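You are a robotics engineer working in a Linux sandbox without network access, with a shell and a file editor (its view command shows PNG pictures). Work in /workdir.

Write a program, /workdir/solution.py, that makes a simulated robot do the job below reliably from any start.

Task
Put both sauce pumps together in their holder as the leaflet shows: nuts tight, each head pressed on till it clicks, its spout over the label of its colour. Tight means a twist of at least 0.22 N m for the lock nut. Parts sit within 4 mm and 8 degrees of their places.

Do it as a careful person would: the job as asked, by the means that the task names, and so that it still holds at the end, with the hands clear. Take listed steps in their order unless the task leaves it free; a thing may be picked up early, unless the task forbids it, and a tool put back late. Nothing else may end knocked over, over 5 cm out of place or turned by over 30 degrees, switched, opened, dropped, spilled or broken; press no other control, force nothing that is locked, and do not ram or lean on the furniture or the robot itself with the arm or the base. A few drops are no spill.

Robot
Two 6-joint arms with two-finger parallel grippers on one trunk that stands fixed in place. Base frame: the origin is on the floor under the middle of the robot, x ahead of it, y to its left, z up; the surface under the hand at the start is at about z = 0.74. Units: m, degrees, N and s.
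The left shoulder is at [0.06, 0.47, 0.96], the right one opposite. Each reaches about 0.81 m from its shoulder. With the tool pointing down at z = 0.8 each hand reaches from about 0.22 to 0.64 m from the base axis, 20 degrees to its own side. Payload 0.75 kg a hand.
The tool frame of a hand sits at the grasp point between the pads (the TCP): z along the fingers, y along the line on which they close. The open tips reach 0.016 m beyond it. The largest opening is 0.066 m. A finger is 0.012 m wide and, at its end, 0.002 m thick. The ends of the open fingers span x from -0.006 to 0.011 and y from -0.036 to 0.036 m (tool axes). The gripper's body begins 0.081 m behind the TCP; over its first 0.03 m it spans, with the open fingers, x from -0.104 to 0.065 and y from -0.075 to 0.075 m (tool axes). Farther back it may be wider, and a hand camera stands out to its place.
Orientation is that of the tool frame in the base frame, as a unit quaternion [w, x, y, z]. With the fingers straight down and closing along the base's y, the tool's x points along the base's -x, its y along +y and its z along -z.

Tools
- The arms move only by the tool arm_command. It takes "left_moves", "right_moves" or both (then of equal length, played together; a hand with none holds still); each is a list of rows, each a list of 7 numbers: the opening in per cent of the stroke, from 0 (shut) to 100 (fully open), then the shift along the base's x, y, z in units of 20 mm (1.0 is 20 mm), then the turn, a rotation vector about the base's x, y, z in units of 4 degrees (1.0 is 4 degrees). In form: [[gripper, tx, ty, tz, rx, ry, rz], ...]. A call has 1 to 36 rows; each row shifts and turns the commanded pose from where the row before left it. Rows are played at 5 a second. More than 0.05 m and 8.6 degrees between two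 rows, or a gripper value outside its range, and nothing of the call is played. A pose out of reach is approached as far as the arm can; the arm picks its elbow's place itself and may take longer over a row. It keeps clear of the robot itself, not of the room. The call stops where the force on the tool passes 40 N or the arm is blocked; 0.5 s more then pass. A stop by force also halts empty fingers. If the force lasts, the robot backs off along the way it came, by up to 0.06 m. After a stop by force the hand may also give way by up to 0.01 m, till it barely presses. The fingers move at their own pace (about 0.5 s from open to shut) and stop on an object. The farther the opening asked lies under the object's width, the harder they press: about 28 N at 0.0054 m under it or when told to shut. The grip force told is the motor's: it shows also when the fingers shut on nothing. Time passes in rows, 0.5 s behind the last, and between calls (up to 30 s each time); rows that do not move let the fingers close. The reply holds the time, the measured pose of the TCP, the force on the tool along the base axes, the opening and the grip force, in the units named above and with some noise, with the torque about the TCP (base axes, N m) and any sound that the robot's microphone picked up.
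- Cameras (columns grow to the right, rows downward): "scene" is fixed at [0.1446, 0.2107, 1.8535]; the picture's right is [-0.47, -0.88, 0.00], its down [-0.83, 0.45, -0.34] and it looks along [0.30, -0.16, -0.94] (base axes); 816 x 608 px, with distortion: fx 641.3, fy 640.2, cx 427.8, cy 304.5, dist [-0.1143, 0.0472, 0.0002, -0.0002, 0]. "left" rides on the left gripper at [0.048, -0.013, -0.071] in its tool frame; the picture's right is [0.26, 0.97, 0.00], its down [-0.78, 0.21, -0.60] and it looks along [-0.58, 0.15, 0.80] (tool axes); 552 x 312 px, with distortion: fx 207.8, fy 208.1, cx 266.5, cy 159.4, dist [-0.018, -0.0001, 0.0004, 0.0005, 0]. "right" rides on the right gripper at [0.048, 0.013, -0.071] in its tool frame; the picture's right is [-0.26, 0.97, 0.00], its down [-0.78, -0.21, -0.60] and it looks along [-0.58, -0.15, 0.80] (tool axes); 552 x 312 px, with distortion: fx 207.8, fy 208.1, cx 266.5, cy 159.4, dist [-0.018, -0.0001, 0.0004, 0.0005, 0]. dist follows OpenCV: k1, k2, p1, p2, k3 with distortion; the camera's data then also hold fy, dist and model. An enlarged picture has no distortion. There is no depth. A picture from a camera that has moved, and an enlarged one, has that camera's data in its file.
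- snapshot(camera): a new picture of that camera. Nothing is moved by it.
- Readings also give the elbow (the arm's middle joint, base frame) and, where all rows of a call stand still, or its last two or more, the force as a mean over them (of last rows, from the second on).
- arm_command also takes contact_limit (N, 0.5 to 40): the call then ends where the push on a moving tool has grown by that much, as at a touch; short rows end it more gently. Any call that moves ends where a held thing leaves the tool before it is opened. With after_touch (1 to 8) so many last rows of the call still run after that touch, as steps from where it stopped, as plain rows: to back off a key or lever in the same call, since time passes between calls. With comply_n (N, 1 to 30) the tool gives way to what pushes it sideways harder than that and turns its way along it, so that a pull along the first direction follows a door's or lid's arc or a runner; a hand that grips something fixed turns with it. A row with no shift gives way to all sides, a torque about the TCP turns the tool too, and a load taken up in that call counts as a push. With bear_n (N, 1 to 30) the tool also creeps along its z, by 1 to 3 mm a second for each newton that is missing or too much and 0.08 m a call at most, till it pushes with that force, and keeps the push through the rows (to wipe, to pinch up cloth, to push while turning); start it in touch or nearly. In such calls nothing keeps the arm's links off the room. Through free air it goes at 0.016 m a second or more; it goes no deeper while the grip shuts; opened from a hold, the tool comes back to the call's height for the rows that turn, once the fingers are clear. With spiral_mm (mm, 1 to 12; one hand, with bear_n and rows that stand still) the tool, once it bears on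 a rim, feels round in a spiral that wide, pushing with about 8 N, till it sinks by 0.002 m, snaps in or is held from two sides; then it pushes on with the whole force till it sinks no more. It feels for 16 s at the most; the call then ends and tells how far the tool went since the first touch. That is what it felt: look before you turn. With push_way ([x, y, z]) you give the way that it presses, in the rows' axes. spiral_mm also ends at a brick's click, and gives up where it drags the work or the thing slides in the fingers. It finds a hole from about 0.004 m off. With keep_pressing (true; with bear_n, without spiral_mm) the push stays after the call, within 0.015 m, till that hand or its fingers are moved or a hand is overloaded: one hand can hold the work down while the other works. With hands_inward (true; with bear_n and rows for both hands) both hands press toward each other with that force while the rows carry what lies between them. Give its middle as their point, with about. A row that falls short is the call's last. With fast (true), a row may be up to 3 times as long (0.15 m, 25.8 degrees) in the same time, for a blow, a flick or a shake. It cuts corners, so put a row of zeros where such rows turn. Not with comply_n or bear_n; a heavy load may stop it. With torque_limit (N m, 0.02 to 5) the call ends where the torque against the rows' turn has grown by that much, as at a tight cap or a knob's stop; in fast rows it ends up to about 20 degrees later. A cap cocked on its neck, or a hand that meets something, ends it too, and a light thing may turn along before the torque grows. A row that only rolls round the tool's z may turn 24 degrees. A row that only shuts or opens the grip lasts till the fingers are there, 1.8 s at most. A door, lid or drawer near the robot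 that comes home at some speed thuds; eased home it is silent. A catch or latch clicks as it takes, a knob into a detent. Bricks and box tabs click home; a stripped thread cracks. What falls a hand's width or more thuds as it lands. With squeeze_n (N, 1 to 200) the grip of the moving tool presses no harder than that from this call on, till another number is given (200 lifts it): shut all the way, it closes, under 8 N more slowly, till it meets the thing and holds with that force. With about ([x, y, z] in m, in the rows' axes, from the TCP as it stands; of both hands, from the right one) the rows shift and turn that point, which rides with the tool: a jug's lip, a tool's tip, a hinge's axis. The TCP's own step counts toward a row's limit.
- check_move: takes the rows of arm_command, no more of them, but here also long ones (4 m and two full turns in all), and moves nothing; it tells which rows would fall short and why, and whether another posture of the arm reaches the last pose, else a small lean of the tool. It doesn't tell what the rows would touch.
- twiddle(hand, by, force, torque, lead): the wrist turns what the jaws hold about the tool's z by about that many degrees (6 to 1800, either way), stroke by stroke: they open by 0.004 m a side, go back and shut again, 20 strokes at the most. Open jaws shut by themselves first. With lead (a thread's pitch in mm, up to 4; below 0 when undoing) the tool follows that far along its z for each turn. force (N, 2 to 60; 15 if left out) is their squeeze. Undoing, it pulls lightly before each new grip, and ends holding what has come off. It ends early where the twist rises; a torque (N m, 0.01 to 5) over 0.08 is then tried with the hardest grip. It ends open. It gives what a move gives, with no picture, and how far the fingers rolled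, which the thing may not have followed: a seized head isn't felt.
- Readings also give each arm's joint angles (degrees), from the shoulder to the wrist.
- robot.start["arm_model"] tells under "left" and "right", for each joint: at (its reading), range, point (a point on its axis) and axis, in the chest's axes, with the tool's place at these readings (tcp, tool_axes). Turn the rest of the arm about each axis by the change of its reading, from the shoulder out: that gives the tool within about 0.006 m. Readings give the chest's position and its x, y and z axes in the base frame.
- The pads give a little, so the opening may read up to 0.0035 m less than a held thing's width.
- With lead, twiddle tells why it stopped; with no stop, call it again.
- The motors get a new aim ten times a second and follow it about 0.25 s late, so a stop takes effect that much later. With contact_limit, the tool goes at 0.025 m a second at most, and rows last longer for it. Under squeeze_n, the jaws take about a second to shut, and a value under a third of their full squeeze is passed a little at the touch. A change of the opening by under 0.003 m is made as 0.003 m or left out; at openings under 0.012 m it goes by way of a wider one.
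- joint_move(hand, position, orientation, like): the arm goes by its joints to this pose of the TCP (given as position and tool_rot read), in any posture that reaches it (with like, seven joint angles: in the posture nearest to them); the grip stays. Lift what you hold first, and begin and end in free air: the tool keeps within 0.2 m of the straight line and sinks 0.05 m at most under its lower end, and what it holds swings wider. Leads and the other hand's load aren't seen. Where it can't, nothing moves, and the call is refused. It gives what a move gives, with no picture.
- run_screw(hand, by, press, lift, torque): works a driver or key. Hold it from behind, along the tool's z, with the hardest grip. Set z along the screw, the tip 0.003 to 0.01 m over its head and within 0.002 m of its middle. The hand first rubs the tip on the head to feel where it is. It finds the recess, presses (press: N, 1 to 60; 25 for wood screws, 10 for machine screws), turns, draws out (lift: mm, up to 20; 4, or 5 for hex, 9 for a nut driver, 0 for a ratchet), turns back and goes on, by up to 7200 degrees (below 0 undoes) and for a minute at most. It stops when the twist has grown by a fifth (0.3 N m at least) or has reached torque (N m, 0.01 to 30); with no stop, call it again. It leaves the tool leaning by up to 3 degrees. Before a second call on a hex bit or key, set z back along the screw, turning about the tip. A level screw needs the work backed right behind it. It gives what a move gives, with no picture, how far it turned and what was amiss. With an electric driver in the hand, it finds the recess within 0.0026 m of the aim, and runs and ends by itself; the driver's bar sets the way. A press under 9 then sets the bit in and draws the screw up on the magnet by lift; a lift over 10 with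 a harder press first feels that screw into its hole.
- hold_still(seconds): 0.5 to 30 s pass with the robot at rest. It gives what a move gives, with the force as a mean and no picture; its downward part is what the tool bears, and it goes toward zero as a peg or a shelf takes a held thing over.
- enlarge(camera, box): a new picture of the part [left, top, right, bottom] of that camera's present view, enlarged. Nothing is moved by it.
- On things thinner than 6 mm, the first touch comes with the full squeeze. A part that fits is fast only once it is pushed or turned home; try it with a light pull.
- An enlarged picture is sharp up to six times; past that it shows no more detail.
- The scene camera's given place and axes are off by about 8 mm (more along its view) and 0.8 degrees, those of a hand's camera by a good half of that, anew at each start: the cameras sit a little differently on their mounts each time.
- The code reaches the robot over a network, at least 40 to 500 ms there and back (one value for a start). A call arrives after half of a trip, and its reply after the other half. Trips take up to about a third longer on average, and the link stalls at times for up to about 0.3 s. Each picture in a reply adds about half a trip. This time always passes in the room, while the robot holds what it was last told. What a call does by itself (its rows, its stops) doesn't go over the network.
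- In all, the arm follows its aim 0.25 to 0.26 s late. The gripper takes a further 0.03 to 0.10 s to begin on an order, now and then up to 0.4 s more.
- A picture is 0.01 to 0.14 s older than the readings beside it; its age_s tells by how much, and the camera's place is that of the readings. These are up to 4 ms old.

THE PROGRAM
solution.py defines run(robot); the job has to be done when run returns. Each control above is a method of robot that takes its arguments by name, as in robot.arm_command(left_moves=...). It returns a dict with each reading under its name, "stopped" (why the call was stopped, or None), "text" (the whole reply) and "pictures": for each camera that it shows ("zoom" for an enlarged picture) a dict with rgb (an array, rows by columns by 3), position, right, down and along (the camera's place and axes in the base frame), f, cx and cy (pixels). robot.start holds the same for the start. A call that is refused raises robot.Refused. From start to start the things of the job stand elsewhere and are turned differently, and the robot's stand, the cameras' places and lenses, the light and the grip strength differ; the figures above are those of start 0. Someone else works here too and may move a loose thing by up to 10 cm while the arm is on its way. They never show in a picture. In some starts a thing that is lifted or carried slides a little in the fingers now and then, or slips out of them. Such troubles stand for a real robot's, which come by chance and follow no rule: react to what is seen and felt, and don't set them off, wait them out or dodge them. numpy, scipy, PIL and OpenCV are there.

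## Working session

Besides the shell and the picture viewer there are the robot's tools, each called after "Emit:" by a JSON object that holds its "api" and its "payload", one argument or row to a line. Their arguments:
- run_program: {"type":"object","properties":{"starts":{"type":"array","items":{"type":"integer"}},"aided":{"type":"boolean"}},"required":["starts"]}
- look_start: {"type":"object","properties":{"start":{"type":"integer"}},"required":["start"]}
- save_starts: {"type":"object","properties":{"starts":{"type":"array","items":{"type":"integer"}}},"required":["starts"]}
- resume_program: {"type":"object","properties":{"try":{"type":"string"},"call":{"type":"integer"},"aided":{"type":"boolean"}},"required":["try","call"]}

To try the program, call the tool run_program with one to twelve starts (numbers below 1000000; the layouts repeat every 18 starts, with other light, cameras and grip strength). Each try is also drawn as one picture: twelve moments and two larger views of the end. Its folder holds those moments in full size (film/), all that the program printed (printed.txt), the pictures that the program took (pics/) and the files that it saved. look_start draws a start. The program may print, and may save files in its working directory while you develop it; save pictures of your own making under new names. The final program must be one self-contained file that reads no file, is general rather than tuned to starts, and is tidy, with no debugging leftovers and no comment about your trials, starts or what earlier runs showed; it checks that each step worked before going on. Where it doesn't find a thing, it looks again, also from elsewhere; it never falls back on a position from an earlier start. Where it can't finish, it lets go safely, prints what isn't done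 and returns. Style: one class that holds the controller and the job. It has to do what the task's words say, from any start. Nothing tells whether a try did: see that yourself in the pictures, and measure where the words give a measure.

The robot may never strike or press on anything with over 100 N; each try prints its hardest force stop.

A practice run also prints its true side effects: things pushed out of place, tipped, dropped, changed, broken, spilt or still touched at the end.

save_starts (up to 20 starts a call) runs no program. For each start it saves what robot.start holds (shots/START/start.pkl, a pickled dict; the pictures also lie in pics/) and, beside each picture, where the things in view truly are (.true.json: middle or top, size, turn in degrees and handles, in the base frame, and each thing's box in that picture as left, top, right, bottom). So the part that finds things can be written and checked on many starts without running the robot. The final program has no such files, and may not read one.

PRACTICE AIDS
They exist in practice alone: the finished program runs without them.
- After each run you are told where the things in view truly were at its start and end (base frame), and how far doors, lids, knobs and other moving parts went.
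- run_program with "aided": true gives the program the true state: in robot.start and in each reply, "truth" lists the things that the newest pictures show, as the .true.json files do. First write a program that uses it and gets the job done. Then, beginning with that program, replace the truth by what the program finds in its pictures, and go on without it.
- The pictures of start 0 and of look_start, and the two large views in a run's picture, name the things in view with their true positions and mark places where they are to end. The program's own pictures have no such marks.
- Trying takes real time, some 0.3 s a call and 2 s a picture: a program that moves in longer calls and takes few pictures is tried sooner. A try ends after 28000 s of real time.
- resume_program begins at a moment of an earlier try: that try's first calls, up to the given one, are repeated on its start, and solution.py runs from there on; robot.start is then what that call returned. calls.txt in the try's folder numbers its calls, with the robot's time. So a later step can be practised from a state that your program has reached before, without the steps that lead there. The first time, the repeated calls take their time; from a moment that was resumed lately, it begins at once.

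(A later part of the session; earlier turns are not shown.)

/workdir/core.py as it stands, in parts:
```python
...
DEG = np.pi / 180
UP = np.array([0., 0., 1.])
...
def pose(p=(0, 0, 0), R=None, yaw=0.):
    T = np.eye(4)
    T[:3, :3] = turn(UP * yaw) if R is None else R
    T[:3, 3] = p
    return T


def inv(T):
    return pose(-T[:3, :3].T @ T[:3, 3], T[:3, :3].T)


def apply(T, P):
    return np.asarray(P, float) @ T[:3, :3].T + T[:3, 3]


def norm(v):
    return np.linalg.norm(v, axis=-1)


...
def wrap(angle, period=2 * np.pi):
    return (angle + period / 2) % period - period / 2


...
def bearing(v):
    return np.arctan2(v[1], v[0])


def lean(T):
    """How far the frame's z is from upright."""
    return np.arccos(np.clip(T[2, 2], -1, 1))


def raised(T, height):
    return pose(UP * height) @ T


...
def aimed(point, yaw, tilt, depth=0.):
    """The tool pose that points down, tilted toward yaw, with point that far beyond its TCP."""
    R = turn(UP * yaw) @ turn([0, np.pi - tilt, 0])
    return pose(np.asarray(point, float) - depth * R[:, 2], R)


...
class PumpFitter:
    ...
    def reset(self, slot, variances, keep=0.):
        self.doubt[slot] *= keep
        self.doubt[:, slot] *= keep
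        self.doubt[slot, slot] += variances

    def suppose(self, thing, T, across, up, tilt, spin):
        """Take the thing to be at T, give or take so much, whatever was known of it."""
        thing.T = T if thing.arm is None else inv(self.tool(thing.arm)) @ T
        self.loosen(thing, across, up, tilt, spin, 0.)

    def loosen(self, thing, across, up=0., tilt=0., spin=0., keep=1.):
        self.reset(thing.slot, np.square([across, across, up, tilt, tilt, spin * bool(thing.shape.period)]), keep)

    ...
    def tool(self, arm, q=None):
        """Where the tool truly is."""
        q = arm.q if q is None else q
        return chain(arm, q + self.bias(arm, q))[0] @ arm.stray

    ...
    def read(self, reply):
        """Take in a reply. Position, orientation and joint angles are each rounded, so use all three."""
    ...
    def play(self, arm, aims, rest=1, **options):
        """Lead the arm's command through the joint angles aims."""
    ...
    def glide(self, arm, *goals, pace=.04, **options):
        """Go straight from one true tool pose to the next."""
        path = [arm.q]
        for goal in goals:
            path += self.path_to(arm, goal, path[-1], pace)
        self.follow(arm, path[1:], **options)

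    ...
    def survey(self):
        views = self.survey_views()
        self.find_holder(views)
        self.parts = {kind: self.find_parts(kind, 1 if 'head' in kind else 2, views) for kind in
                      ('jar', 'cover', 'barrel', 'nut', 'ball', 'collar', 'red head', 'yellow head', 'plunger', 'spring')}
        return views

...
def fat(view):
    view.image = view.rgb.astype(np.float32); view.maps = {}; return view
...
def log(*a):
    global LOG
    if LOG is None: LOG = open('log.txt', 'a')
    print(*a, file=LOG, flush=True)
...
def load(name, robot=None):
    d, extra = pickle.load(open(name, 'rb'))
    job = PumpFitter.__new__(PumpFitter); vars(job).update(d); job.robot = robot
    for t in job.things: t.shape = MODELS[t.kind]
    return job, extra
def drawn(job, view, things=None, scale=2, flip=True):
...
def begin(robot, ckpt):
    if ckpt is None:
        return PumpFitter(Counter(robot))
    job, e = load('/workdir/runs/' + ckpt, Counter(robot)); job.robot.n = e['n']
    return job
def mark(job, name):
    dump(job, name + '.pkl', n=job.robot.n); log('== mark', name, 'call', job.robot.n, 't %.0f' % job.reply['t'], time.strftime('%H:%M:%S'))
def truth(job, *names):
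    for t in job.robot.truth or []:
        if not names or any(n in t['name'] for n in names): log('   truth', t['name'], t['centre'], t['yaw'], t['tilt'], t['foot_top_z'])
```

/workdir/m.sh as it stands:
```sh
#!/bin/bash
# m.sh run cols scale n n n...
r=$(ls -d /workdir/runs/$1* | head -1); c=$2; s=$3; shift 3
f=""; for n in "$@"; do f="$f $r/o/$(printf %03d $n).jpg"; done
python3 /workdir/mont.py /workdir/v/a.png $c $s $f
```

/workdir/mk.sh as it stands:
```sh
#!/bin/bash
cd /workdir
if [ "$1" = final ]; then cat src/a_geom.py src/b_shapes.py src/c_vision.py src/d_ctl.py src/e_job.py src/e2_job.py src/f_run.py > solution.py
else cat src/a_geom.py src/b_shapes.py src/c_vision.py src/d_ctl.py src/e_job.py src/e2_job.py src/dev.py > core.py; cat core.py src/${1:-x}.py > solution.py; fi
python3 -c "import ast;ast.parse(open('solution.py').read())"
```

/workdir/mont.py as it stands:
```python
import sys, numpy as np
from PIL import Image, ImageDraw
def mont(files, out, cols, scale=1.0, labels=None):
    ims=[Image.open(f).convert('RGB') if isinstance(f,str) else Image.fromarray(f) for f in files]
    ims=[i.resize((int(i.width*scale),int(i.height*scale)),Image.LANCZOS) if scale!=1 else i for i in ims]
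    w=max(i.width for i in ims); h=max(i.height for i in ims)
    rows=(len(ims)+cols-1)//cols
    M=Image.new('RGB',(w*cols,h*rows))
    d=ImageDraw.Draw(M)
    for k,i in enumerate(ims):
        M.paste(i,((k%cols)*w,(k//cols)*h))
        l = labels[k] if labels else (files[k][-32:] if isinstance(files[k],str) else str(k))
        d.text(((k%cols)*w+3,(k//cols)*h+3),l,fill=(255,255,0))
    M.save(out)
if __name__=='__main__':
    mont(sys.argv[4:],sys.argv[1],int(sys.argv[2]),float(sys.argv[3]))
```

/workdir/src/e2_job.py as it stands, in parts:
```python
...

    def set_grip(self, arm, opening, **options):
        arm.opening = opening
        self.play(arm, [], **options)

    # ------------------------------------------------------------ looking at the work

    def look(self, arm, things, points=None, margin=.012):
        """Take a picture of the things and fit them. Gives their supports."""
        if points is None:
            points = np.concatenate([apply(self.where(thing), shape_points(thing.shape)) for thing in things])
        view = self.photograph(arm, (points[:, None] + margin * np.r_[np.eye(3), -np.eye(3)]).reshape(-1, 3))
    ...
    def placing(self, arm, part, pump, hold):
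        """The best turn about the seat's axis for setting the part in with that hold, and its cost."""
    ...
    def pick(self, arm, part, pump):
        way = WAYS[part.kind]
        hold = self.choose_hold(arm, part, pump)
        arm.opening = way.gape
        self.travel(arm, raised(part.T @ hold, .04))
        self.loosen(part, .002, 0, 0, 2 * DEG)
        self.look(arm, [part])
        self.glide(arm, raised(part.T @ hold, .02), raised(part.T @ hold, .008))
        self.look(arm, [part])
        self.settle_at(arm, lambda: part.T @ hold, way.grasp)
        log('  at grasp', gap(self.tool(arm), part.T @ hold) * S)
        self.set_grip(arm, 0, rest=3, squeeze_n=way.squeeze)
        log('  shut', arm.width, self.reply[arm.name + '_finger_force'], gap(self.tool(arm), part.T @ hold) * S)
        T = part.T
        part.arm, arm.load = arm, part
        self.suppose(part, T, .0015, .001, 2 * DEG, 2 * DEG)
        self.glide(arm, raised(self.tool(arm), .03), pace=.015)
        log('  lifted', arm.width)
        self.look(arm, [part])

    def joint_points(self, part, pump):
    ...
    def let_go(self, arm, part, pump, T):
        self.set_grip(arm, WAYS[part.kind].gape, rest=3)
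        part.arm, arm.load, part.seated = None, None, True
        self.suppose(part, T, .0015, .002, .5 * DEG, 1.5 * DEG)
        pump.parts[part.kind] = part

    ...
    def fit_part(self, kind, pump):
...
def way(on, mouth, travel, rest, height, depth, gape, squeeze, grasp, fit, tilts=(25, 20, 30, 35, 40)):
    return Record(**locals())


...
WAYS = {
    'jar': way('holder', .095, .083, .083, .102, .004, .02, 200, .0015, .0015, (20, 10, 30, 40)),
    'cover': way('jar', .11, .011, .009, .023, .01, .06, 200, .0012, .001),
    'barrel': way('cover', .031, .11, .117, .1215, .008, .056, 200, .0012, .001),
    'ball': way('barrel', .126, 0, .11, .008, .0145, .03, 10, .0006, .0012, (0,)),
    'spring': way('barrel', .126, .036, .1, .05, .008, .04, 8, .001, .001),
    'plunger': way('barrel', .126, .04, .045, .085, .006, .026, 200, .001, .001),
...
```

Emit:
{"api": "run_program", "payload": {
  "starts": [1,3,4,11,8,14],
  "aided": true
}}

```text
start 1: the program ran to its end; ended at 57 s after 36 calls; force stops 0; side effects: none; picture: runs/021_start1/film.png
truly, at the start (base frame, m): sauce pump holder middle [0.525, 0.066, 0.787], turned 73.0 degrees; square sauce jar middle [0.548, 0.48, 0.8], turned -87.0 degrees; jar cover middle [0.44, 0.45, 0.76], turned 6.0 degrees; pump barrel middle [0.585, -0.141, 0.808], turned -90.0 degrees; pump plunger middle [0.602, -0.401, 0.79], turned -100.0 degrees; return spring middle [0.51, -0.141, 0.775], turned -90.0 degrees; valve ball middle [0.44, -0.141, 0.753], turned -90.0 degrees; portion collar middle [0.365, -0.141, 0.752], turned -90.0 degrees; square sauce jar middle [0.556, 0.344, 0.8], turned -87.0 degrees; jar cover middle [0.406, 0.336, 0.76], turned -87.0 degrees; pump barrel middle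 [0.585, -0.206, 0.808], turned -90.0 degrees; pump plunger middle [0.566, -0.301, 0.795], turned 142.0 degrees; return spring middle [0.51, -0.206, 0.775], turned -90.0 degrees; valve ball middle [0.44, -0.206, 0.753], turned -90.0 degrees; portion collar middle [0.365, -0.206, 0.752], turned -90.0 degrees; lock nut middle [0.5, -0.263, 0.757], turned -90.0 degrees
truly, at the end (base frame, m): sauce pump holder middle [0.525, 0.066, 0.787], turned 73.0 degrees; square sauce jar middle [0.548, 0.48, 0.8], turned -87.0 degrees; jar cover middle [0.44, 0.45, 0.76], turned 6.0 degrees; pump barrel middle [0.585, -0.141, 0.808], turned -90.0 degrees; pump plunger middle [0.602, -0.401, 0.79], turned -100.0 degrees; return spring middle [0.51, -0.141, 0.775], turned -90.0 degrees; valve ball middle [0.44, -0.141, 0.753], turned -90.0 degrees; portion collar middle [0.365, -0.141, 0.752], turned -90.0 degrees; square sauce jar middle [0.556, 0.344, 0.8], turned -87.0 degrees; jar cover middle [0.406, 0.336, 0.76], turned -87.0 degrees; pump barrel middle [0.585, -0.206, 0.808], turned -90.0 degrees; pump plunger middle [0.566, -0.301, 0.795], turned 142.0 degrees; return spring middle [0.51, -0.206, 0.775], turned -90.0 degrees; valve ball middle [0.44, -0.206, 0.753], turned -90.0 degrees; portion collar middle [0.365, -0.206, 0.752], turned -90.0 degrees; lock nut middle [0.5, -0.263, 0.757], turned -90.0 degrees

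start 3: the program ran to its end; ended at 64 s after 36 calls; force stops 0; side effects: none; picture: runs/021_start3/film.png
truly, at the start (base frame, m): sauce pump holder middle [0.444, 0.054, 0.787], turned 24.0 degrees; square sauce jar middle [0.578, 0.434, 0.8], turned -176.0 degrees; jar cover middle [0.36, 0.476, 0.76], turned 109.0 degrees; pump barrel middle [0.585, -0.141, 0.808], turned -90.0 degrees; pump plunger middle [0.596, -0.426, 0.79], turned -125.0 degrees; return spring middle [0.51, -0.141, 0.775], turned -90.0 degrees; valve ball middle [0.44, -0.141, 0.753], turned -90.0 degrees; portion collar middle [0.365, -0.141, 0.752], turned -90.0 degrees; square sauce jar middle [0.547, 0.324, 0.8], turned -88.0 degrees; jar cover middle [0.377, 0.324, 0.76], turned 94.0 degrees; pump barrel middle [0.585, -0.206, 0.808], turned -90.0 degrees; pump plunger middle [0.585, -0.341, 0.795], turned -90.0 degrees; return spring middle [0.51, -0.206, 0.775], turned -90.0 degrees; valve ball middle [0.44, -0.206, 0.753], turned -90.0 degrees; portion collar middle [0.365, -0.206, 0.752], turned -90.0 degrees; lock nut middle [0.5, -0.263, 0.757], turned -90.0 degrees
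truly, at the end (base frame, m): sauce pump holder middle [0.444, 0.054, 0.787], turned 24.0 degrees; square sauce jar middle [0.578, 0.434, 0.8], turned -176.0 degrees; jar cover middle [0.36, 0.476, 0.76], turned 109.0 degrees; pump barrel middle [0.585, -0.141, 0.808], turned -90.0 degrees; pump plunger middle [0.596, -0.426, 0.79], turned -125.0 degrees; return spring middle [0.51, -0.141, 0.775], turned -90.0 degrees; valve ball middle [0.44, -0.141, 0.753], turned -90.0 degrees; portion collar middle [0.365, -0.141, 0.752], turned -90.0 degrees; square sauce jar middle [0.547, 0.324, 0.8], turned -88.0 degrees; jar cover middle [0.377, 0.324, 0.76], turned 94.0 degrees; pump barrel middle [0.585, -0.206, 0.808], turned -90.0 degrees; pump plunger middle [0.585, -0.341, 0.795], turned -90.0 degrees; return spring middle [0.51, -0.206, 0.775], turned -90.0 degrees; valve ball middle [0.44, -0.206, 0.753], turned -90.0 degrees; portion collar middle [0.365, -0.206, 0.752], turned -90.0 degrees; lock nut middle [0.5, -0.263, 0.757], turned -90.0 degrees

start 4: the program ran to its end; ended at 54 s after 36 calls; force stops 0; side effects: none; picture: runs/021_start4/film.png
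truly, at the start (base frame, m): sauce pump holder middle [0.466, 0.058, 0.787], turned -21.0 degrees; square sauce jar middle [0.575, 0.45, 0.8], turned -17.0 degrees; jar cover middle [0.426, 0.441, 0.76], turned -92.0 degrees; pump barrel middle [0.585, -0.141, 0.808], turned -90.0 degrees; pump plunger middle [0.618, -0.4, 0.79], turned -179.0 degrees; return spring middle [0.51, -0.141, 0.775], turned -90.0 degrees; valve ball middle [0.44, -0.141, 0.753], turned -90.0 degrees; portion collar middle [0.365, -0.141, 0.752], turned -90.0 degrees; square sauce jar middle [0.599, 0.32, 0.8], turned -105.0 degrees; jar cover middle [0.457, 0.298, 0.76], turned 117.0 degrees; pump barrel middle [0.585, -0.206, 0.808], turned -90.0 degrees; pump plunger middle [0.516, -0.421, 0.79], turned -77.0 degrees; return spring middle [0.51, -0.206, 0.775], turned -90.0 degrees; valve ball middle [0.44, -0.206, 0.753], turned -90.0 degrees; portion collar middle [0.365, -0.206, 0.752], turned -90.0 degrees; lock nut middle [0.5, -0.263, 0.757], turned -90.0 degrees
truly, at the end (base frame, m): sauce pump holder middle [0.466, 0.058, 0.787], turned -21.0 degrees; square sauce jar middle [0.575, 0.45, 0.8], turned -17.0 degrees; jar cover middle [0.426, 0.441, 0.76], turned -92.0 degrees; pump barrel middle [0.585, -0.141, 0.808], turned -90.0 degrees; pump plunger middle [0.618, -0.4, 0.79], turned -179.0 degrees; return spring middle [0.51, -0.141, 0.775], turned -90.0 degrees; valve ball middle [0.44, -0.141, 0.753], turned -90.0 degrees; portion collar middle [0.365, -0.141, 0.752], turned -90.0 degrees; square sauce jar middle [0.599, 0.32, 0.8], turned -105.0 degrees; jar cover middle [0.457, 0.298, 0.76], turned 117.0 degrees; pump barrel middle [0.585, -0.206, 0.808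], turned -90.0 degrees; pump plunger middle [0.516, -0.421, 0.79], turned -77.0 degrees; return spring middle [0.51, -0.206, 0.775], turned -90.0 degrees; valve ball middle [0.44, -0.206, 0.753], turned -90.0 degrees; portion collar middle [0.365, -0.206, 0.752], turned -90.0 degrees; lock nut middle [0.5, -0.263, 0.757], turned -90.0 degrees

start 11: the program ran to its end; ended at 65 s after 36 calls; force stops 0; side effects: none; picture: runs/021_start11/film.png
truly, at the start (base frame, m): sauce pump holder middle [0.502, 0.069, 0.787], turned -88.0 degrees; square sauce jar middle [0.506, 0.494, 0.8], turned 54.0 degrees; jar cover middle [0.377, 0.458, 0.76], turned -94.0 degrees; pump barrel middle [0.585, -0.141, 0.808], turned -90.0 degrees; pump plunger middle [0.556, -0.284, 0.795], turned 41.0 degrees; return spring middle [0.51, -0.141, 0.775], turned -90.0 degrees; valve ball middle [0.44, -0.141, 0.753], turned -90.0 degrees; portion collar middle [0.365, -0.141, 0.752], turned -90.0 degrees; square sauce jar middle [0.586, 0.35, 0.8], turned -133.0 degrees; jar cover middle [0.42, 0.341, 0.76], turned -85.0 degrees; pump barrel middle [0.585, -0.206, 0.808], turned -90.0 degrees; pump plunger middle [0.611, -0.415, 0.79], turned -63.0 degrees; return spring middle [0.51, -0.206, 0.775], turned -90.0 degrees; valve ball middle [0.44, -0.206, 0.753], turned -90.0 degrees; portion collar middle [0.365, -0.206, 0.752], turned -90.0 degrees; lock nut middle [0.5, -0.263, 0.757], turned -90.0 degrees
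truly, at the end (base frame, m): sauce pump holder middle [0.502, 0.069, 0.787], turned -88.0 degrees; square sauce jar middle [0.506, 0.494, 0.8], turned 54.0 degrees; jar cover middle [0.377, 0.458, 0.76], turned -94.0 degrees; pump barrel middle [0.585, -0.141, 0.808], turned -90.0 degrees; pump plunger middle [0.556, -0.284, 0.795], turned 41.0 degrees; return spring middle [0.51, -0.141, 0.775], turned -90.0 degrees; valve ball middle [0.44, -0.141, 0.753], turned -90.0 degrees; portion collar middle [0.365, -0.141, 0.752], turned -90.0 degrees; square sauce jar middle [0.586, 0.35, 0.8], turned -133.0 degrees; jar cover middle [0.42, 0.341, 0.76], turned -85.0 degrees; pump barrel middle [0.585, -0.206, 0.808], turned -90.0 degrees; pump plunger middle [0.611, -0.415, 0.79], turned -63.0 degrees; return spring middle [0.51, -0.206, 0.775], turned -90.0 degrees; valve ball middle [0.44, -0.206, 0.753], turned -90.0 degrees; portion collar middle [0.365, -0.206, 0.752], turned -90.0 degrees; lock nut middle [0.5, -0.263, 0.757], turned -90.0 degrees

start 8: the program ran to its end; ended at 65 s after 36 calls; force stops 0; side effects: none; picture: runs/021_start8/film.png
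truly, at the start (base frame, m): sauce pump holder middle [0.453, 0.017, 0.787], turned 107.0 degrees; square sauce jar middle [0.54, 0.415, 0.8], turned -157.0 degrees; jar cover middle [0.403, 0.424, 0.76], turned -95.0 degrees; pump barrel middle [0.535, -0.191, 0.808], turned -90.0 degrees; pump plunger middle [0.476, -0.482, 0.79], turned -144.0 degrees; return spring middle [0.46, -0.191, 0.775], turned -90.0 degrees; valve ball middle [0.39, -0.191, 0.753], turned -90.0 degrees; portion collar middle [0.315, -0.191, 0.752], turned -90.0 degrees; square sauce jar middle [0.54, 0.276, 0.8], turned -95.0 degrees; jar cover middle [0.391, 0.289, 0.76], turned -95.0 degrees; pump barrel middle [0.535, -0.256, 0.808], turned -90.0 degrees; pump plunger middle [0.557, -0.409, 0.795], turned 45.0 degrees; return spring middle [0.46, -0.256, 0.775], turned -90.0 degrees; valve ball middle [0.39, -0.256, 0.753], turned -90.0 degrees; portion collar middle [0.315, -0.256, 0.752], turned -90.0 degrees; lock nut middle [0.45, -0.313, 0.757], turned -90.0 degrees
truly, at the end (base frame, m): sauce pump holder middle [0.453, 0.017, 0.787], turned 107.0 degrees; square sauce jar middle [0.54, 0.415, 0.8], turned -157.0 degrees; jar cover middle [0.403, 0.424, 0.76], turned -95.0 degrees; pump barrel middle [0.535, -0.191, 0.808], turned -90.0 degrees; pump plunger middle [0.476, -0.482, 0.79], turned -144.0 degrees; return spring middle [0.46, -0.191, 0.775], turned -90.0 degrees; valve ball middle [0.39, -0.191, 0.753], turned -90.0 degrees; portion collar middle [0.315, -0.191, 0.752], turned -90.0 degrees; square sauce jar middle [0.54, 0.276, 0.8], turned -95.0 degrees; jar cover middle [0.391, 0.289, 0.76], turned -95.0 degrees; pump barrel middle [0.535, -0.256, 0.808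], turned -90.0 degrees; pump plunger middle [0.557, -0.409, 0.795], turned 45.0 degrees; return spring middle [0.46, -0.256, 0.775], turned -90.0 degrees; valve ball middle [0.39, -0.256, 0.753], turned -90.0 degrees; portion collar middle [0.315, -0.256, 0.752], turned -90.0 degrees; lock nut middle [0.45, -0.313, 0.757], turned -90.0 degrees

start 14: the program ran to its end; ended at 64 s after 36 calls; force stops 0; side effects: none; picture: runs/021_start14/film.png
truly, at the start (base frame, m): sauce pump holder middle [0.438, 0.016, 0.787], turned 92.0 degrees; square sauce jar middle [0.58, 0.394, 0.8], turned 163.0 degrees; jar cover middle [0.372, 0.436, 0.76], turned -5.0 degrees; pump barrel middle [0.535, -0.191, 0.808], turned -90.0 degrees; pump plunger middle [0.507, -0.462, 0.79], turned -3.0 degrees; return spring middle [0.46, -0.191, 0.775], turned -90.0 degrees; valve ball middle [0.39, -0.191, 0.753], turned -90.0 degrees; portion collar middle [0.315, -0.191, 0.752], turned -90.0 degrees; square sauce jar middle [0.535, 0.266, 0.8], turned -95.0 degrees; jar cover middle [0.386, 0.279, 0.76], turned -95.0 degrees; pump barrel middle [0.535, -0.256, 0.808], turned -90.0 degrees; pump plunger middle [0.565, -0.483, 0.79], turned 123.0 degrees; return spring middle [0.46, -0.256, 0.775], turned -90.0 degrees; valve ball middle [0.39, -0.256, 0.753], turned -90.0 degrees; portion collar middle [0.315, -0.256, 0.752], turned -90.0 degrees; lock nut middle [0.45, -0.313, 0.757], turned -90.0 degrees
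truly, at the end (base frame, m): sauce pump holder middle [0.438, 0.016, 0.787], turned 92.0 degrees; square sauce jar middle [0.58, 0.394, 0.8], turned 163.0 degrees; jar cover middle [0.372, 0.436, 0.76], turned -5.0 degrees; pump barrel middle [0.535, -0.191, 0.808], turned -90.0 degrees; pump plunger middle [0.507, -0.462, 0.79], turned -3.0 degrees; return spring middle [0.46, -0.191, 0.775], turned -90.0 degrees; valve ball middle [0.39, -0.191, 0.753], turned -90.0 degrees; portion collar middle [0.315, -0.191, 0.752], turned -90.0 degrees; square sauce jar middle [0.535, 0.266, 0.8], turned -95.0 degrees; jar cover middle [0.386, 0.279, 0.76], turned -95.0 degrees; pump barrel middle [0.535, -0.256, 0.808], turned -90.0 degrees; pump plunger middle [0.565, -0.483, 0.79], turned 123.0 degrees; return spring middle [0.46, -0.256, 0.775], turned -90.0 degrees; valve ball middle [0.39, -0.256, 0.753], turned -90.0 degrees; portion collar middle [0.315, -0.256, 0.752], turned -90.0 degrees; lock nut middle [0.45, -0.313, 0.757], turned -90.0 degrees
```

```bash
cd /workdir; for d in runs/021*; do echo $d; cat $d/log.txt; done; nproc; cat runs/021_start1/calls.txt | head -40 | cut -c1-150
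```

```text
runs/021_start1
begin 23:47:59 4433
end 23:49:27 57.1 36
runs/021_start11
begin 23:47:26 4412
end 23:49:02 64.5 36
runs/021_start14
begin 23:47:23 4388
end 23:48:55 63.7 36
runs/021_start3
begin 23:47:26 4404
end 23:49:01 63.9 36
runs/021_start4
begin 23:47:56 4425
end 23:49:24 54.2 36
runs/021_start8
begin 23:47:25 4396
end 23:49:02 64.5 36
2
1 3.4 s arm_command
2 6.5 s arm_command
3 6.6 s enlarge
4 6.9 s enlarge
5 9.2 s arm_command
6 9.3 s enlarge
7 11.8 s arm_command
8 12.0 s enlarge
9 14.5 s arm_command
10 14.6 s enlarge
11 17.2 s arm_command
12 17.3 s enlarge
13 19.8 s arm_command
14 20.0 s enlarge
15 22.1 s arm_command
16 22.2 s enlarge
17 28.0 s arm_command
18 28.1 s enlarge
19 31.3 s arm_command
20 31.4 s enlarge
21 31.7 s enlarge
22 34.0 s arm_command
23 34.1 s enlarge
24 36.7 s arm_command
25 36.8 s enlarge
26 39.8 s arm_command
27 39.9 s enlarge
28 42.4 s arm_command
29 42.5 s enlarge
30 45.5 s arm_command
31 45.6 s enlarge
32 48.0 s arm_command
33 48.1 s enlarge
34 53.8 s arm_command
35 54.0 s enlarge
36 57.1 s arm_command
```

```bash
cd /workdir && cat > t1.py <<'E'
import core
from core import *
from mont import mont
NAMES={'jar':'square sauce jar','cover':'jar cover','barrel':'pump barrel','plunger':'pump plunger','spring':'return spring','ball':'valve ball','collar':'portion collar','nut':'lock nut','red head':'red pump head','yellow head':'yellow pump head','holder':'sauce pump holder'}
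core.log=(lambda *a: print(*a)) if '-v' in sys.argv else (lambda *a: None)
for name in [a for a in sys.argv[1:] if a[0]!='-']:
    job,e=load(name); views=[fat(v) for v in e['views']]; t0=time.process_time()
    job.survey_views=lambda: views
    job.survey(); out=[]
    for t in job.things:
        tr=[x for x in e['truth']+e['truth2'] if x['name']==NAMES[t.kind]]
        P=apply(t.T,(0,-.027,0)) if t.kind=='holder' else t.T[:3,3]
        if tr:
            x=min(tr,key=lambda x:norm(np.array(x['centre'][:2])-P[:2])); d=(np.r_[x['centre'][:2],x['foot_top_z'][0]]-P)*1e3
            out.append('%s[%.0f %.0f %.0f%s]'%(t.kind[:3],*d,' y%.0f'%wrap(x['yaw']-bearing(t.T[:,0])/DEG,t.shape.period/DEG) if t.shape.period else '') if norm(d)<30 else '%s(%.3f %.3f)?'%(t.kind[:3],*P[:2]))
        else: out.append('%s(%.3f %.3f %.3f y%.0f)'%(t.kind[:3],*P,bearing(t.T[:,0])/DEG))
    print(name,'%.0fs'%(time.process_time()-t0),len(out),' '.join(out))
    if '-p' in sys.argv: mont([drawn(job,views[i]) for i in (8,9)],'v/a.png',1,1)
E
export OMP_NUM_THREADS=1 OPENBLAS_NUM_THREADS=1; (python3 t1.py runs/021_start{1,3,4}/views.pkl & python3 t1.py runs/021_start{11,8,14}/views.pkl; wait)
```

```text
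runs/021_start1/views.pkl 106s 19 hol[-1 2 -0 y-0] jar[-2 1 -0 y-0] jar[-2 0 -0 y-0] cov(0.622 0.510)? cov[-1 1 -0 y0] bar[0 3 -0] bar[0 3 -0] nut(0.499 -0.344)? nut[0 3 0] bal[-1 1 0] bal[-0 3 0] col[1 2 0] col[0 1 0] red(0.421 -0.273 0.745 y179) yel(0.349 -0.409 0.745 y-153) plu[5 2 -5] plu[2 3 -0] spr[-2 1 -0 y-175] spr(0.691 -0.141)?
runs/021_start3/views.pkl 118s 19 hol[-2 -0 0 y-0] jar[-3 -1 0 y-0] jar[-5 -4 5 y0] cov(0.670 0.454)? cov[-2 -2 0 y0] bar[-3 1 -0] bar[-3 1 -0] nut(0.501 -0.343)? nut[-2 1 0] bal[-2 0 0] bal[-2 1 0] col[-1 0 0] col[-1 -1 0] red(0.424 -0.272 0.745 y180) yel(0.380 -0.405 0.745 y-105) plu[-1 2 -0] plu[-1 2 -0] spr(0.679 -0.141)? spr[-4 0 -0 y176]
runs/021_start4/views.pkl 114s 19 hol[-1 -1 -0 y-0] jar[0 -1 -0 y-0] jar[1 -1 -0 y0] cov[1 -1 -0 y-0] cov[1 -1 0 y0] bar[-1 -0 -0] bar[-1 -1 -0] nut(0.501 -0.342)? nut[-1 -0 0] bal[-1 -0 0] bal[-1 -1 0] col[-0 -1 0] col[-1 -2 0] red(0.422 -0.271 0.745 y180) yel(0.424 -0.431 0.740 y-131) plu[1 -0 -0] plu[3 -1 -5] spr[-3 -1 -0 y124] spr[-2 -1 -0 y75]
runs/021_start11/views.pkl 107s 19 hol[3 -3 -0 y-0] jar[7 -4 -0 y-1] jar[5 -5 -0 y-1] cov[6 -3 0 y-1] cov[8 -2 0 y-0] bar[-1 -3 -0] bar[-1 -3 -0] nut[-1 -2 0] nut(0.502 -0.340)? bal[-1 -3 0] bal[0 -1 0] col[-0 -1 0] col[-0 -2 0] red(0.424 -0.270 0.745 y-180) yel(0.370 -0.419 0.740 y-52) plu[-1 -3 -0] plu[-0 -3 -0] spr[-2 -3 -0 y-12] spr[-3 -3 -0 y100]
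runs/021_start8/views.pkl 118s 19 hol[4 -3 0 y-0] jar[4 -5 5 y0] jar[3 -3 0 y-0] cov[6 -4 0 y-0] cov[5 -3 0 y-0] bar[3 -3 -0] bar[3 -2 -0] nut(0.446 -0.391)? nut[4 -1 0] bal[4 -3 0] bal[4 -2 0] col[5 -2 0] col[5 -3 0] red(0.368 -0.319 0.745 y180) yel(0.392 -0.475 0.740 y-155) plu[4 -1 -0] plu[4 -1 0] spr[2 -3 -0 y-172] spr[3 -2 -0 y-109]
runs/021_start14/views.pkl 113s 19 hol[-3 -3 -0 y-0] jar[-2 -4 -0 y-1] jar[-2 -6 0 y0] cov[-1 -3 0 y-1] cov[1 -3 -0 y-1] bar[-6 -2 -0] bar[-5 -3 -0] nut(0.455 -0.390)? nut[-5 -2 0] bal[-4 -2 0] bal[-4 -3 0] col[-4 -3 0] col[-4 -2 0] red(0.377 -0.319 0.745 y180) yel(0.318 -0.448 0.745 y-31) plu[-2 -4 -5] plu[-5 -2 -0] spr[-6 -3 -0 y-101] spr(0.602 -0.203)?
```

```bash
cd /workdir && python3 - <<'E'
s=open('src/e2_job.py').read()
s=s.replace('''    def set_grip(self, arm, opening, **options):
        arm.opening = opening
        self.play(arm, [], **options)
''','''    def set_grip(self, arm, opening, **options):
        """Open or shut the fingers and wait till they rest."""
        arm.opening = opening
        self.play(arm, [], rest=3 + 3 * ('squeeze_n' in options), **options)
        for _ in range(4 * (opening == 0)):
            before = arm.width
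            self.play(arm, [])
            if abs(arm.width - before) < .0004:
                break
''')
s=s.replace("self.set_grip(arm, 0, rest=3, squeeze_n=way.squeeze)","self.set_grip(arm, 0, squeeze_n=way.squeeze)")
s=s.replace("self.set_grip(arm, WAYS[part.kind].gape, rest=3)","self.set_grip(arm, WAYS[part.kind].gape)")
s=s.replace('''        self.glide(arm, raised(self.tool(arm), .03), pace=.015)
        log('  lifted', arm.width)
        self.look(arm, [part])
''','''        self.glide(arm, raised(self.tool(arm), .035), pace=.015)
        log('  lifted', arm.width)
        self.look(arm, [part])
        if part.kind == 'ball':
            middle = apply(part.T, UP * .008)
            frames = [pose(middle, aimed(middle, 0, tilt * DEG)[:3, :3].T) @ pose(UP * -.008) for tilt in (25, 30, 35, 40)]
            part.T = min(frames, key=lambda T: self.placing(arm, part, pump, inv(T))[0] - 3 * lean(T))
            self.loosen(part, .001, .001, keep=0.)
''')
s=s.replace("'spring': way('barrel', .126, .036, .1, .05, .008, .04, 8, .001, .001),","'spring': way('barrel', .126, .028, .1, .05, .008, .04, 10, .001, .001),")
open('src/e2_job.py','w').write(s)
E
cat > src/x.py <<'E'
def run(robot):
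    job = begin(robot, '019_start0/barrel1.pkl'); arm = job.right
    try:
        for a in (job.left, job.right): job.reset(a.offset_slot, (.3 * DEG) ** 2, 1.)
        for pump in job.pumps:
            for k, z in (('jar', .752), ('cover', .853), ('barrel', .768)):
                p = pump.parts[k]; job.suppose(p, pose((*p.T[:2, 3], z), yaw=bearing(p.T[:, 0])), .001, .0003, .2 * DEG, 1 * DEG)
        for t, P in zip(job.parts['spring'], ((.4635, -.194), (.4635, -.260))):
            job.suppose(t, pose((*P, .745), yaw=-np.pi / 2), .003, .0003, .2 * DEG, .1)
        for kind in ('ball', 'spring', 'plunger'):
            for i, pump in enumerate(job.pumps):
                job.fit_part(kind, pump); truth(job, kind); mark(job, kind + str(i))
    except Exception:
        log(traceback.format_exc())
E
./mk.sh
```

```text
(no output)
```

Emit:
{"api": "resume_program", "payload": {
  "try": "runs/019_start0",
  "call": 245,
  "aided": true
}}

```text
start 0: the program ran to its end; ended at 980 s after 161 calls; force stops 0; side effects: none; picture: runs/022_start0/film.png
truly, at the start (base frame, m): sauce pump holder middle [0.422, 0.013, 0.787], turned 85.0 degrees; square sauce jar middle [0.562, 0.402, 0.8], turned 143.0 degrees; jar cover middle [0.388, 0.397, 0.76], turned -92.0 degrees; pump barrel middle [0.535, -0.191, 0.808], turned -90.0 degrees; pump plunger middle [0.535, -0.326, 0.795], turned -90.0 degrees; return spring middle [0.46, -0.191, 0.775], turned -90.0 degrees; valve ball middle [0.39, -0.191, 0.753], turned -90.0 degrees; portion collar middle [0.315, -0.191, 0.752], turned -90.0 degrees; square sauce jar middle [0.533, 0.255, 0.8], turned -92.0 degrees; jar cover middle [0.368, 0.261, 0.76], turned 179.0 degrees; pump barrel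 middle [0.535, -0.256, 0.808], turned -90.0 degrees; pump plunger middle [0.572, -0.416, 0.795], turned -75.0 degrees; return spring middle [0.46, -0.256, 0.775], turned -90.0 degrees; valve ball middle [0.39, -0.256, 0.753], turned -90.0 degrees; portion collar middle [0.315, -0.256, 0.752], turned -90.0 degrees; lock nut middle [0.45, -0.313, 0.757], turned -90.0 degrees
truly, at the end (base frame, m): sauce pump holder middle [0.422, 0.013, 0.787], turned 85.0 degrees; square sauce jar middle [0.402, 0.074, 0.807], turned 85.0 degrees; jar cover middle [0.403, 0.073, 0.868], turned -95.0 degrees; pump barrel middle [0.389, -0.047, 0.831], turned -63.0 degrees; pump plunger middle [0.404, 0.072, 0.906], turned -44.0 degrees; return spring middle [1.011, -0.364, 0.752], turned -177.0 degrees; portion collar middle [0.315, -0.191, 0.752], turned -90.0 degrees; square sauce jar middle [0.389, -0.046, 0.807], turned 175.0 degrees; jar cover middle [0.389, -0.047, 0.868], turned 175.0 degrees; pump barrel middle [0.404, 0.072, 0.831], turned -67.0 degrees; pump plunger middle [0.389, -0.047, 0.846], turned -21.0 degrees; return spring middle [0.404, 0.072, 0.826], turned -77.0 degrees; valve ball middle [0.404, 0.072, 0.779], turned -79.0 degrees; portion collar middle [0.315, -0.256, 0.752], turned -90.0 degrees; red pump head middle [0.338, -0.321, 0.758], turned -90.0 degrees; yellow pump head middle [0.316, -0.487, 0.753], turned -71.0 degrees
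```

```bash
cd /workdir; cat runs/022*/log.txt | cut -c1-150
```

```text
  hold cost 112.8 tilt 0
   look 248 right ball 0.95 [-0.28  0.39 -0.01 -0.   -0.    0.  ] n32 s0.4
   look 250 right ball 0.91 [ 0.05  0.08 -0.01 -0.    0.    0.  ] n32 s0.4
  at grasp [ 0.1  -0.32 -0.25  0.07 -0.02 -0.13]
  shut 0.0147 7.8 [ 1.29  0.13  1.26  0.07 -0.03  0.08]
  lifted 0.0147
   look 257 right ball 1.00 [ 0.62 -0.29  0.02  0.07  0.15  0.  ] n18 s0.5
   look 260 right ball 0.97 [-0.11 -0.21  0.06  0.01 -0.    0.  ] n18 s0.3
   look 260 right barrel 0.60 [-0.4  -0.66  0.04  0.02  0.03  0.  ] n73 s1.6
   look 261 left barrel 0.85 [-0.05  0.03  0.01  0.    0.04  0.  ] n74 s0.5
   look 261 left ball 0.00 [0. 0. 0. 0. 0. 0.] None
  off [ 1.08  0.68 -0.08 -0.34  0.07  0.18] change [-0.21 -0.48  0.   -0.01  0.    0.  ]
  lined [-0.33 -1.06 -2.17 -0.53  0.23  0.04]
  text ['heard: thud'] []
   look 265 left barrel 0.94 [-0.07  0.06  0.01  0.02  0.02 -0.  ] n48 s0.7
   look 265 left ball 0.00 [0. 0. 0. 0. 0. 0.] None
   look 266 right barrel 0.75 [ 0.07  0.07  0.02 -0.07  0.09  0.  ] n79 s1.9
   look 266 right ball 0.00 [0. 0. 0. 0. 0. 0.] None
  seated [  -0.23   -0.23 -110.04    0.07   -0.16   30.  ]
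   truth valve ball [0.403, 0.073, 0.779] -79.0 48 [0.768, 0.791]
== mark ball0 call 266 t 644 23:58:01
  hold cost 0.6 tilt 0
   look 268 right ball 1.00 [ 0.58 -0.27 -0.03  0.    0.   -0.  ] n32 s0.6
   look 270 right ball 0.97 [-0.03  0.04 -0.02 -0.   -0.    0.  ] n32 s0.6
  at grasp [-0.37 -0.38 -0.94 -0.02 -0.07  0.13]
  shut 0.0195 7.8 [ 1.2  -0.35 -0.25  0.15 -0.16  0.22]
STOP stopped in row 4 (right hand): the held thing left the tool; the commanded pose is now the measured one t: 671.3
left_position: [0.2658, 0.2062, 0.9842]
left_tool_rot: [0.222, 0.305, 0.922, -0.091]
left_force: [-0.2, -0.3, -0.5]
left_wrist_torque: [0.01, 0.0, 0.02]
left_grip_width: 0.066
left_finger_force: 0.0
left_joint angles: [56.4, -18.3, 0.0, 128.3, -10.5, 43.7, 25.6]
left_elbow: [0.039, 0.502, 1
  lifted 0.0147
   look 277 right ball 0.00 [0. 0. 0. 0. 0. 0.] None
   look 280 right ball 0.94 [-0.98 -1.51 -5.4   0.04 -0.02 -0.  ] n23 s4.9
   look 280 right barrel 0.56 [0. 0. 0. 0. 0. 0.] n77 s1.8
   look 281 left barrel 0.77 [ 0.53 -0.14  0.03  0.05  0.12 -0.  ] n80 s1.2
   look 281 left ball 1.00 [ 0.07  0.9  -2.34 -0.04  0.04  0.02] n15 s1.9
  off [-1.25  0.46 -2.15 -0.32  1.16  0.73] change [ 1.55  0.54  5.78 -0.03  0.02  0.  ]
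   look 284 right ball 0.98 [ 0.18  0.09 -0.19 -0.02  0.01 -0.  ] n23 s0.8
   look 284 right barrel 0.58 [0. 0. 0. 0. 0. 0.] n79 s0.6
   look 285 left barrel 0.80 [-0.02  0.02  0.   -0.01  0.    0.  ] n83 s0.3
   look 285 left ball 1.00 [ 0.1  -0.43 -0.33 -0.01  0.   -0.01] n14 s1.0
  off [ 1.31 -0.44 -0.64 -0.04  0.2   0.02] change [-0.24 -0.05  0.31  0.01 -0.01  0.  ]
  lined [ 0.59 -0.13  0.37 -0.02 -0.05  0.33]
  text ['heard: thud'] []
   look 290 left barrel 0.92 [-0.09  0.07  0.01  0.02  0.01 -0.  ] n48 s0.8
   look 290 left ball 0.00 [0. 0. 0. 0. 0. 0.] None
   look 291 right barrel 0.83 [-0.04 -0.22  0.01  0.09 -0.09 -0.  ] n66 s2.4
   look 291 right ball 0.00 [0. 0. 0. 0. 0. 0.] None
  seated [   0.29    0.4  -110.03   -0.14   -0.09   30.  ]
   truth valve ball [0.403, 0.073, 0.779] -79.0 48 [0.768, 0.791]
== mark ball1 call 291 t 703 23:59:38
  hold cost 0.4 tilt 30
   look 294 right spring 0.65 [-1.16  0.59  0.05 -0.01  0.05  1.03] n155 s1.2
   look 296 right spring 0.64 [ 0.22  0.21 -0.01 -0.02 -0.01 -0.28] n159 s0.8
  at grasp [-0.37  0.72 -0.34  0.03  0.16  0.19]
  shut 0.0237 8.4 [0.93 0.59 0.65 0.14 0.15 0.15]
  lifted 0.0237
   look 302 right spring 0.63 [-1.59 -0.78  0.21 -0.78  1.97 -0.76] n140 s1.7
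      moved spring (np.float64(0.72), np.float64(2.4))
   look 305 right spring 0.76 [-0.82 -1.41 -0.47 -2.35  0.84 -0.63] n141 s0.8
   look 305 right barrel 0.74 [-0.27 -0.43  0.01  0.    0.   -0.  ] n48 s1.1
   look 306 left barrel 0.91 [-0.07  0.03  0.01  0.02  0.03 -0.  ] n86 s0.6
   look 306 left spring 0.72 [-0.54 -0.3   0.5   0.36  0.27  0.93] n97 s1.9
  off [ 0.36 -1.6   8.15 -2.41  1.25 -0.12] change [ 1.05  1.35  0.18  2.19 -1.08 -0.34]
  lined [-0.14 -0.38  0.95 -0.04 -0.22  0.05]
  entered [ 0.45  0.   -6.97  0.3  -0.23 -0.2 ] [-2.0, -3.0, -1.8]
   look 311 left spring 0.77 [ 0.53  0.43  0.73  1.66 -1.38  0.04] n72 s2.2
  depth [  1.     0.42  -6.24   2.66   0.12 -90.16]
  down [ 1.03  0.49  5.24  0.49 -0.34 -0.16] [-3.3, -2.1, -0.2]
   look 313 left spring 0.78 [ 0.17 -0.24  0.17  0.06  0.01 -0.04] n31 s0.7
  text [] []
   look 316 left barrel 0.88 [ 0.2   0.01 -0.   -0.02  0.01  0.  ] n47 s2.5
   look 316 left spring 0.00 [0. 0. 0. 0. 0. 0.] None
   look 317 right barrel 0.89 [ 0.04 -0.01  0.01  0.04  0.01 -0.  ] n47 s1.8
   look 317 right spring 0.00 [0. 0. 0. 0. 0. 0.] None
  seated [  -0.3     0.04 -100.     -0.18   -0.16  -90.01]
   truth return spring [0.404, 0.074, 0.826] -77.0 0 [0.796, 0.856]
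== mark spring0 call 317 t 766 00:01:24
  hold cost 0.0 tilt 25
   look 319 right spring 0.62 [ 1.8   1.46 -0.08  0.03  0.06 -1.8 ] n160 s2.0
   look 321 right spring 0.55 [0. 0. 0. 0. 0. 0.] n160 s1.4
  at grasp [ 0.05 -0.27  0.68 -0.05 -0.12  0.05]
  shut 0.0237 8.2 [ 1.09  0.12  1.95 -0.05 -0.1   0.12]
  lifted 0.0237
   look 327 right spring 0.54 [0. 0. 0. 0. 0. 0.] n143 s0.7
   look 330 right spring 0.68 [ 0.02 -0.37  0.44  0.13 -0.62 -0.39] n138 s0.6
   look 330 right barrel 0.63 [ 0.39  0.04  0.08 -0.03  0.02  0.  ] n66 s1.8
   look 331 left barrel 0.91 [-0.19  0.07  0.01  0.01  0.02  0.  ] n82 s0.7
   look 331 left spring 0.58 [0. 0. 0. 0. 0. 0.] n92 s4.8
  off [-0.34 -1.98  5.58 -0.06 -0.07 -0.59] change [ 0.25  0.5  -0.34 -0.14  0.62  0.39]
  lined [-0.27 -0.25 -0.26 -0.06  0.11 -0.09]
  entered [ 2.54  2.51 -3.86  0.57 -0.5   0.06] [-0.3, 1.4, 0.8]
   look 335 left spring 0.61 [-2.05 -3.28  2.51  0.39  1.01 -0.06] n88 s4.2
  depth [  0.32  -0.95  -1.32   0.18   1.2  -90.02]
   look 337 right spring 0.63 [-0.56  0.26  0.45  0.3   0.34 -0.26] n136 s1.3
   look 337 right barrel 0.77 [-0.91 -1.13 -0.01  0.   -0.   -0.  ] n50 s2.9
   look 338 left barrel 0.90 [ 0.55  0.76  0.   -0.02  0.    0.  ] n86 s2.5
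   look 338 left spring 0.52 [0. 0. 0. 0. 0. 0.] n88 s1.3
  off [ 4.13  4.37  9.62  0.76 -0.25 -0.04] change [ 0.48 -0.37 -0.87 -0.28 -0.42  0.27]
  lined [ 0.64 -0.08  0.5   0.01 -0.31  0.33]
  entered [ 2.15  2.9  -2.48  1.03 -0.27 -0.39] [0.3, 0.8, 2.4]
   look 342 left spring 0.55 [0. 0. 0. 0. 0. 0.] n85 s2.7
  depth [  2.15   2.9   -2.48   0.85   0.63 -90.4 ]
   look 344 right spring 0.61 [-0.87 -0.08  1.15  0.79  0.91  0.21] n132 s1.8
   look 344 right barrel 0.76 [-0.33 -0.25  0.03  0.    0.02  0.  ] n53 s1.5
   look 345 left barrel 0.95 [-0.06  0.    0.02  0.01  0.02  0.  ] n83 s0.8
   look 345 left spring 0.49 [0. 0. 0. 0. 0. 0.] n88 s0.8
  off [1.04 2.36 7.52 1.23 0.7  0.  ] change [ 0.58 -0.19 -1.15 -0.79 -0.92 -0.19]
  lined [-0.4   0.29 -0.84  0.04  0.07  0.  ]
  entered [ 2.2   3.41 -2.36  0.91 -0.45 -0.08] [0.7, 1.4, 2.0]
   look 350 left spring 0.59 [0. 0. 0. 0. 0. 0.] n82 s3.0
  depth [  2.2    3.41  -2.36   0.86   0.38 -90.08]
  down [ 2.39  2.27  9.16  0.89 -1.23  0.32] [0.1, 0.5, 2.4]
   look 353 left spring 0.54 [0. 0. 0. 0. 0. 0.] n38 s1.3
  text [] []
      moved barrel (np.float64(0.92), np.float64(3.9))
   look 356 left barrel 0.91 [-0.16 -0.75 -0.01  0.02  0.   -0.  ] n48 s0.7
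   look 356 left spring 0.00 [0. 0. 0. 0. 0. 0.] None
   look 357 right barrel 0.89 [-0.14 -0.16  0.14  0.18 -0.22 -0.  ] n57 s1.6
   look 357 right spring 0.00 [0. 0. 0. 0. 0. 0.] None
  seated [   0.77    1.35 -100.12   -0.2     0.34  -90.01]
   truth return spring [0.404, 0.074, 0.826] -77.0 0 [0.796, 0.856]
== mark spring1 call 357 t 859 00:04:57
  hold cost 0.5 tilt 35
   look 360 right plunger 0.93 [ 0.84  0.61 -0.02  0.01 -0.   -0.  ] n34 s0.6
   look 362 right plunger 0.91 [ 0.2   0.19 -0.05  0.01  0.01  0.  ] n56 s1.2
  at grasp [ 0.67 -0.22  0.96 -0.2  -0.24 -0.04]
  shut 0.0087 27.6 [ 0.91 -0.31  1.37  0.1  -0.19  0.17]
  lifted 0.0087
   look 370 right plunger 0.82 [-0.37 -0.43  0.42 -0.12  0.6   0.01] n49 s0.7
   look 373 right plunger 0.86 [ 0.02 -0.03  0.    0.12 -0.2   0.  ] n49 s0.3
   look 373 right barrel 0.00 [0. 0. 0. 0. 0. 0.] None
   look 374 left barrel 0.94 [-0.08  0.15  0.01  0.01 -0.01 -0.  ] n72 s0.5
   look 374 left plunger 0.96 [-0.59 -0.3  -0.3  -0.53  0.23  0.02] n47 s1.1
  off [-1.57 -2.27  1.51 -0.96  0.87 -0.09] change [-0.03  0.28  0.1   0.24 -0.01  0.  ]
  lined [-0.41 -0.75  0.   -0.18 -0.   -0.19]
  entered [ 0.08 -0.54 -8.35  0.16 -0.15  0.16] [0.4, 1.5, -0.3]
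   look 378 left plunger 0.98 [ 0.18  0.06 -0.29 -0.32 -0.15  0.  ] n43 s0.4
  depth [ 0.27 -0.48 -8.64 -0.23 -0.45 20.17]
  down [-0.56 -1.16  3.85  0.34 -0.22  0.08] [-0.6, -0.7, 0.0]
   look 380 left plunger 0.93 [ 0.1   0.08 -0.01 -0.02  0.   -0.  ] n13 s0.2
  text [] []
   look 383 left barrel 0.87 [-0.14 -0.1   0.01  0.01  0.01 -0.  ] n80 s2.2
   look 383 left plunger 0.91 [ 0.37 -0.45  5.34  0.12  0.08 -0.  ] n34 s2.9
   look 384 right barrel 0.89 [ 0.18 -0.07 -0.02 -0.01 -0.    0.  ] n13 s1.0
   look 384 right plunger 0.96 [-0.34  0.18  0.39 -0.01 -0.14 -0.  ] n28 s1.5
  seated [  0.26  -0.15 -39.07   0.08  -0.27  20.  ]
   truth pump plunger [0.404, 0.072, 0.906] -44.0 0 [0.856, 0.956]
   truth pump plunger [0.572, -0.416, 0.795] -75.0 0 [0.745, 0.845]
== mark plunger0 call 384 t 927 00:06:46
  hold cost 0.0 tilt 25
   look 386 right plunger 0.73 [ 0.73 -0.18 -0.05  0.01 -0.   -0.  ] n55 s0.7
   look 388 right plunger 0.78 [ 0.05  0.1  -0.02  0.01 -0.01 -0.  ] n64 s0.9
  at grasp [ 0.46 -0.54 -0.7   0.18 -0.17  0.07]
  shut 0.0087 28.2 [ 0.64 -0.53 -0.41  0.21 -0.21  0.04]
  lifted 0.0087
   look 393 right plunger 0.75 [ 0.32  0.35  0.43  0.54 -0.75 -0.01] n54 s0.7
   look 396 right plunger 0.82 [ 0.19 -0.17 -0.29 -0.6   0.11  0.  ] n53 s1.1
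   look 396 right barrel 0.84 [-0.24 -0.59  0.19  0.03  0.    0.  ] n24 s1.5
   look 397 left barrel 0.89 [-0.16  0.34 -0.03 -0.03  0.04  0.  ] n84 s0.9
   look 397 left plunger 0.92 [-0.47 -0.5   0.77 -0.21 -0.03  0.01] n45 s1.7
  off [ 0.68 -1.22  9.14 -0.49  0.36 -0.05] change [-0.19  0.32  0.16  0.77 -0.16  0.  ]
  lined [-0.93 -0.08 -0.38 -0.19  0.21 -0.52]
  entered [-0.53  0.27 -8.02  0.23 -0.03  0.33] [-1.9, -2.1, -1.6]
   look 400 left plunger 0.96 [-0.17 -0.5  -0.25 -0.62 -0.11  0.  ] n41 s0.9
  depth [-0.77 -0.23 -8.25 -0.76 -0.08 30.33]
  down [-0.31 -0.56  2.13  0.25 -0.16 -0.  ] [0.0, 0.0, -0.8]
   look 402 left plunger 0.84 [-0.11  0.08  0.03 -0.   -0.03  0.  ] n12 s0.2
  text [] []
   look 405 left barrel 0.89 [-0.06  0.    0.01 -0.03  0.05  0.  ] n80 s0.8
   look 405 left plunger 0.33 [0. 0. 0. 0. 0. 0.] n30 s1.9
   look 406 right barrel 0.95 [ 0.01 -0.03  0.1   0.04 -0.06 -0.  ] n42 s1.7
   look 406 right plunger 0.45 [0. 0. 0. 0. 0. 0.] n30 s1.7
  seated [  0.06   0.04 -45.12  -0.35  -0.04  30.  ]
   truth pump plunger [0.404, 0.072, 0.906] -44.0 0 [0.856, 0.956]
   truth pump plunger [0.389, -0.047, 0.846] -21.0 0 [0.796, 0.896]
== mark plunger1 call 406 t 978 00:08:34
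```

```bash
cd /workdir && ./m.sh 022 3 .55 270 321 327 330 331 335 342 353 356
```

```text
(no output)
```

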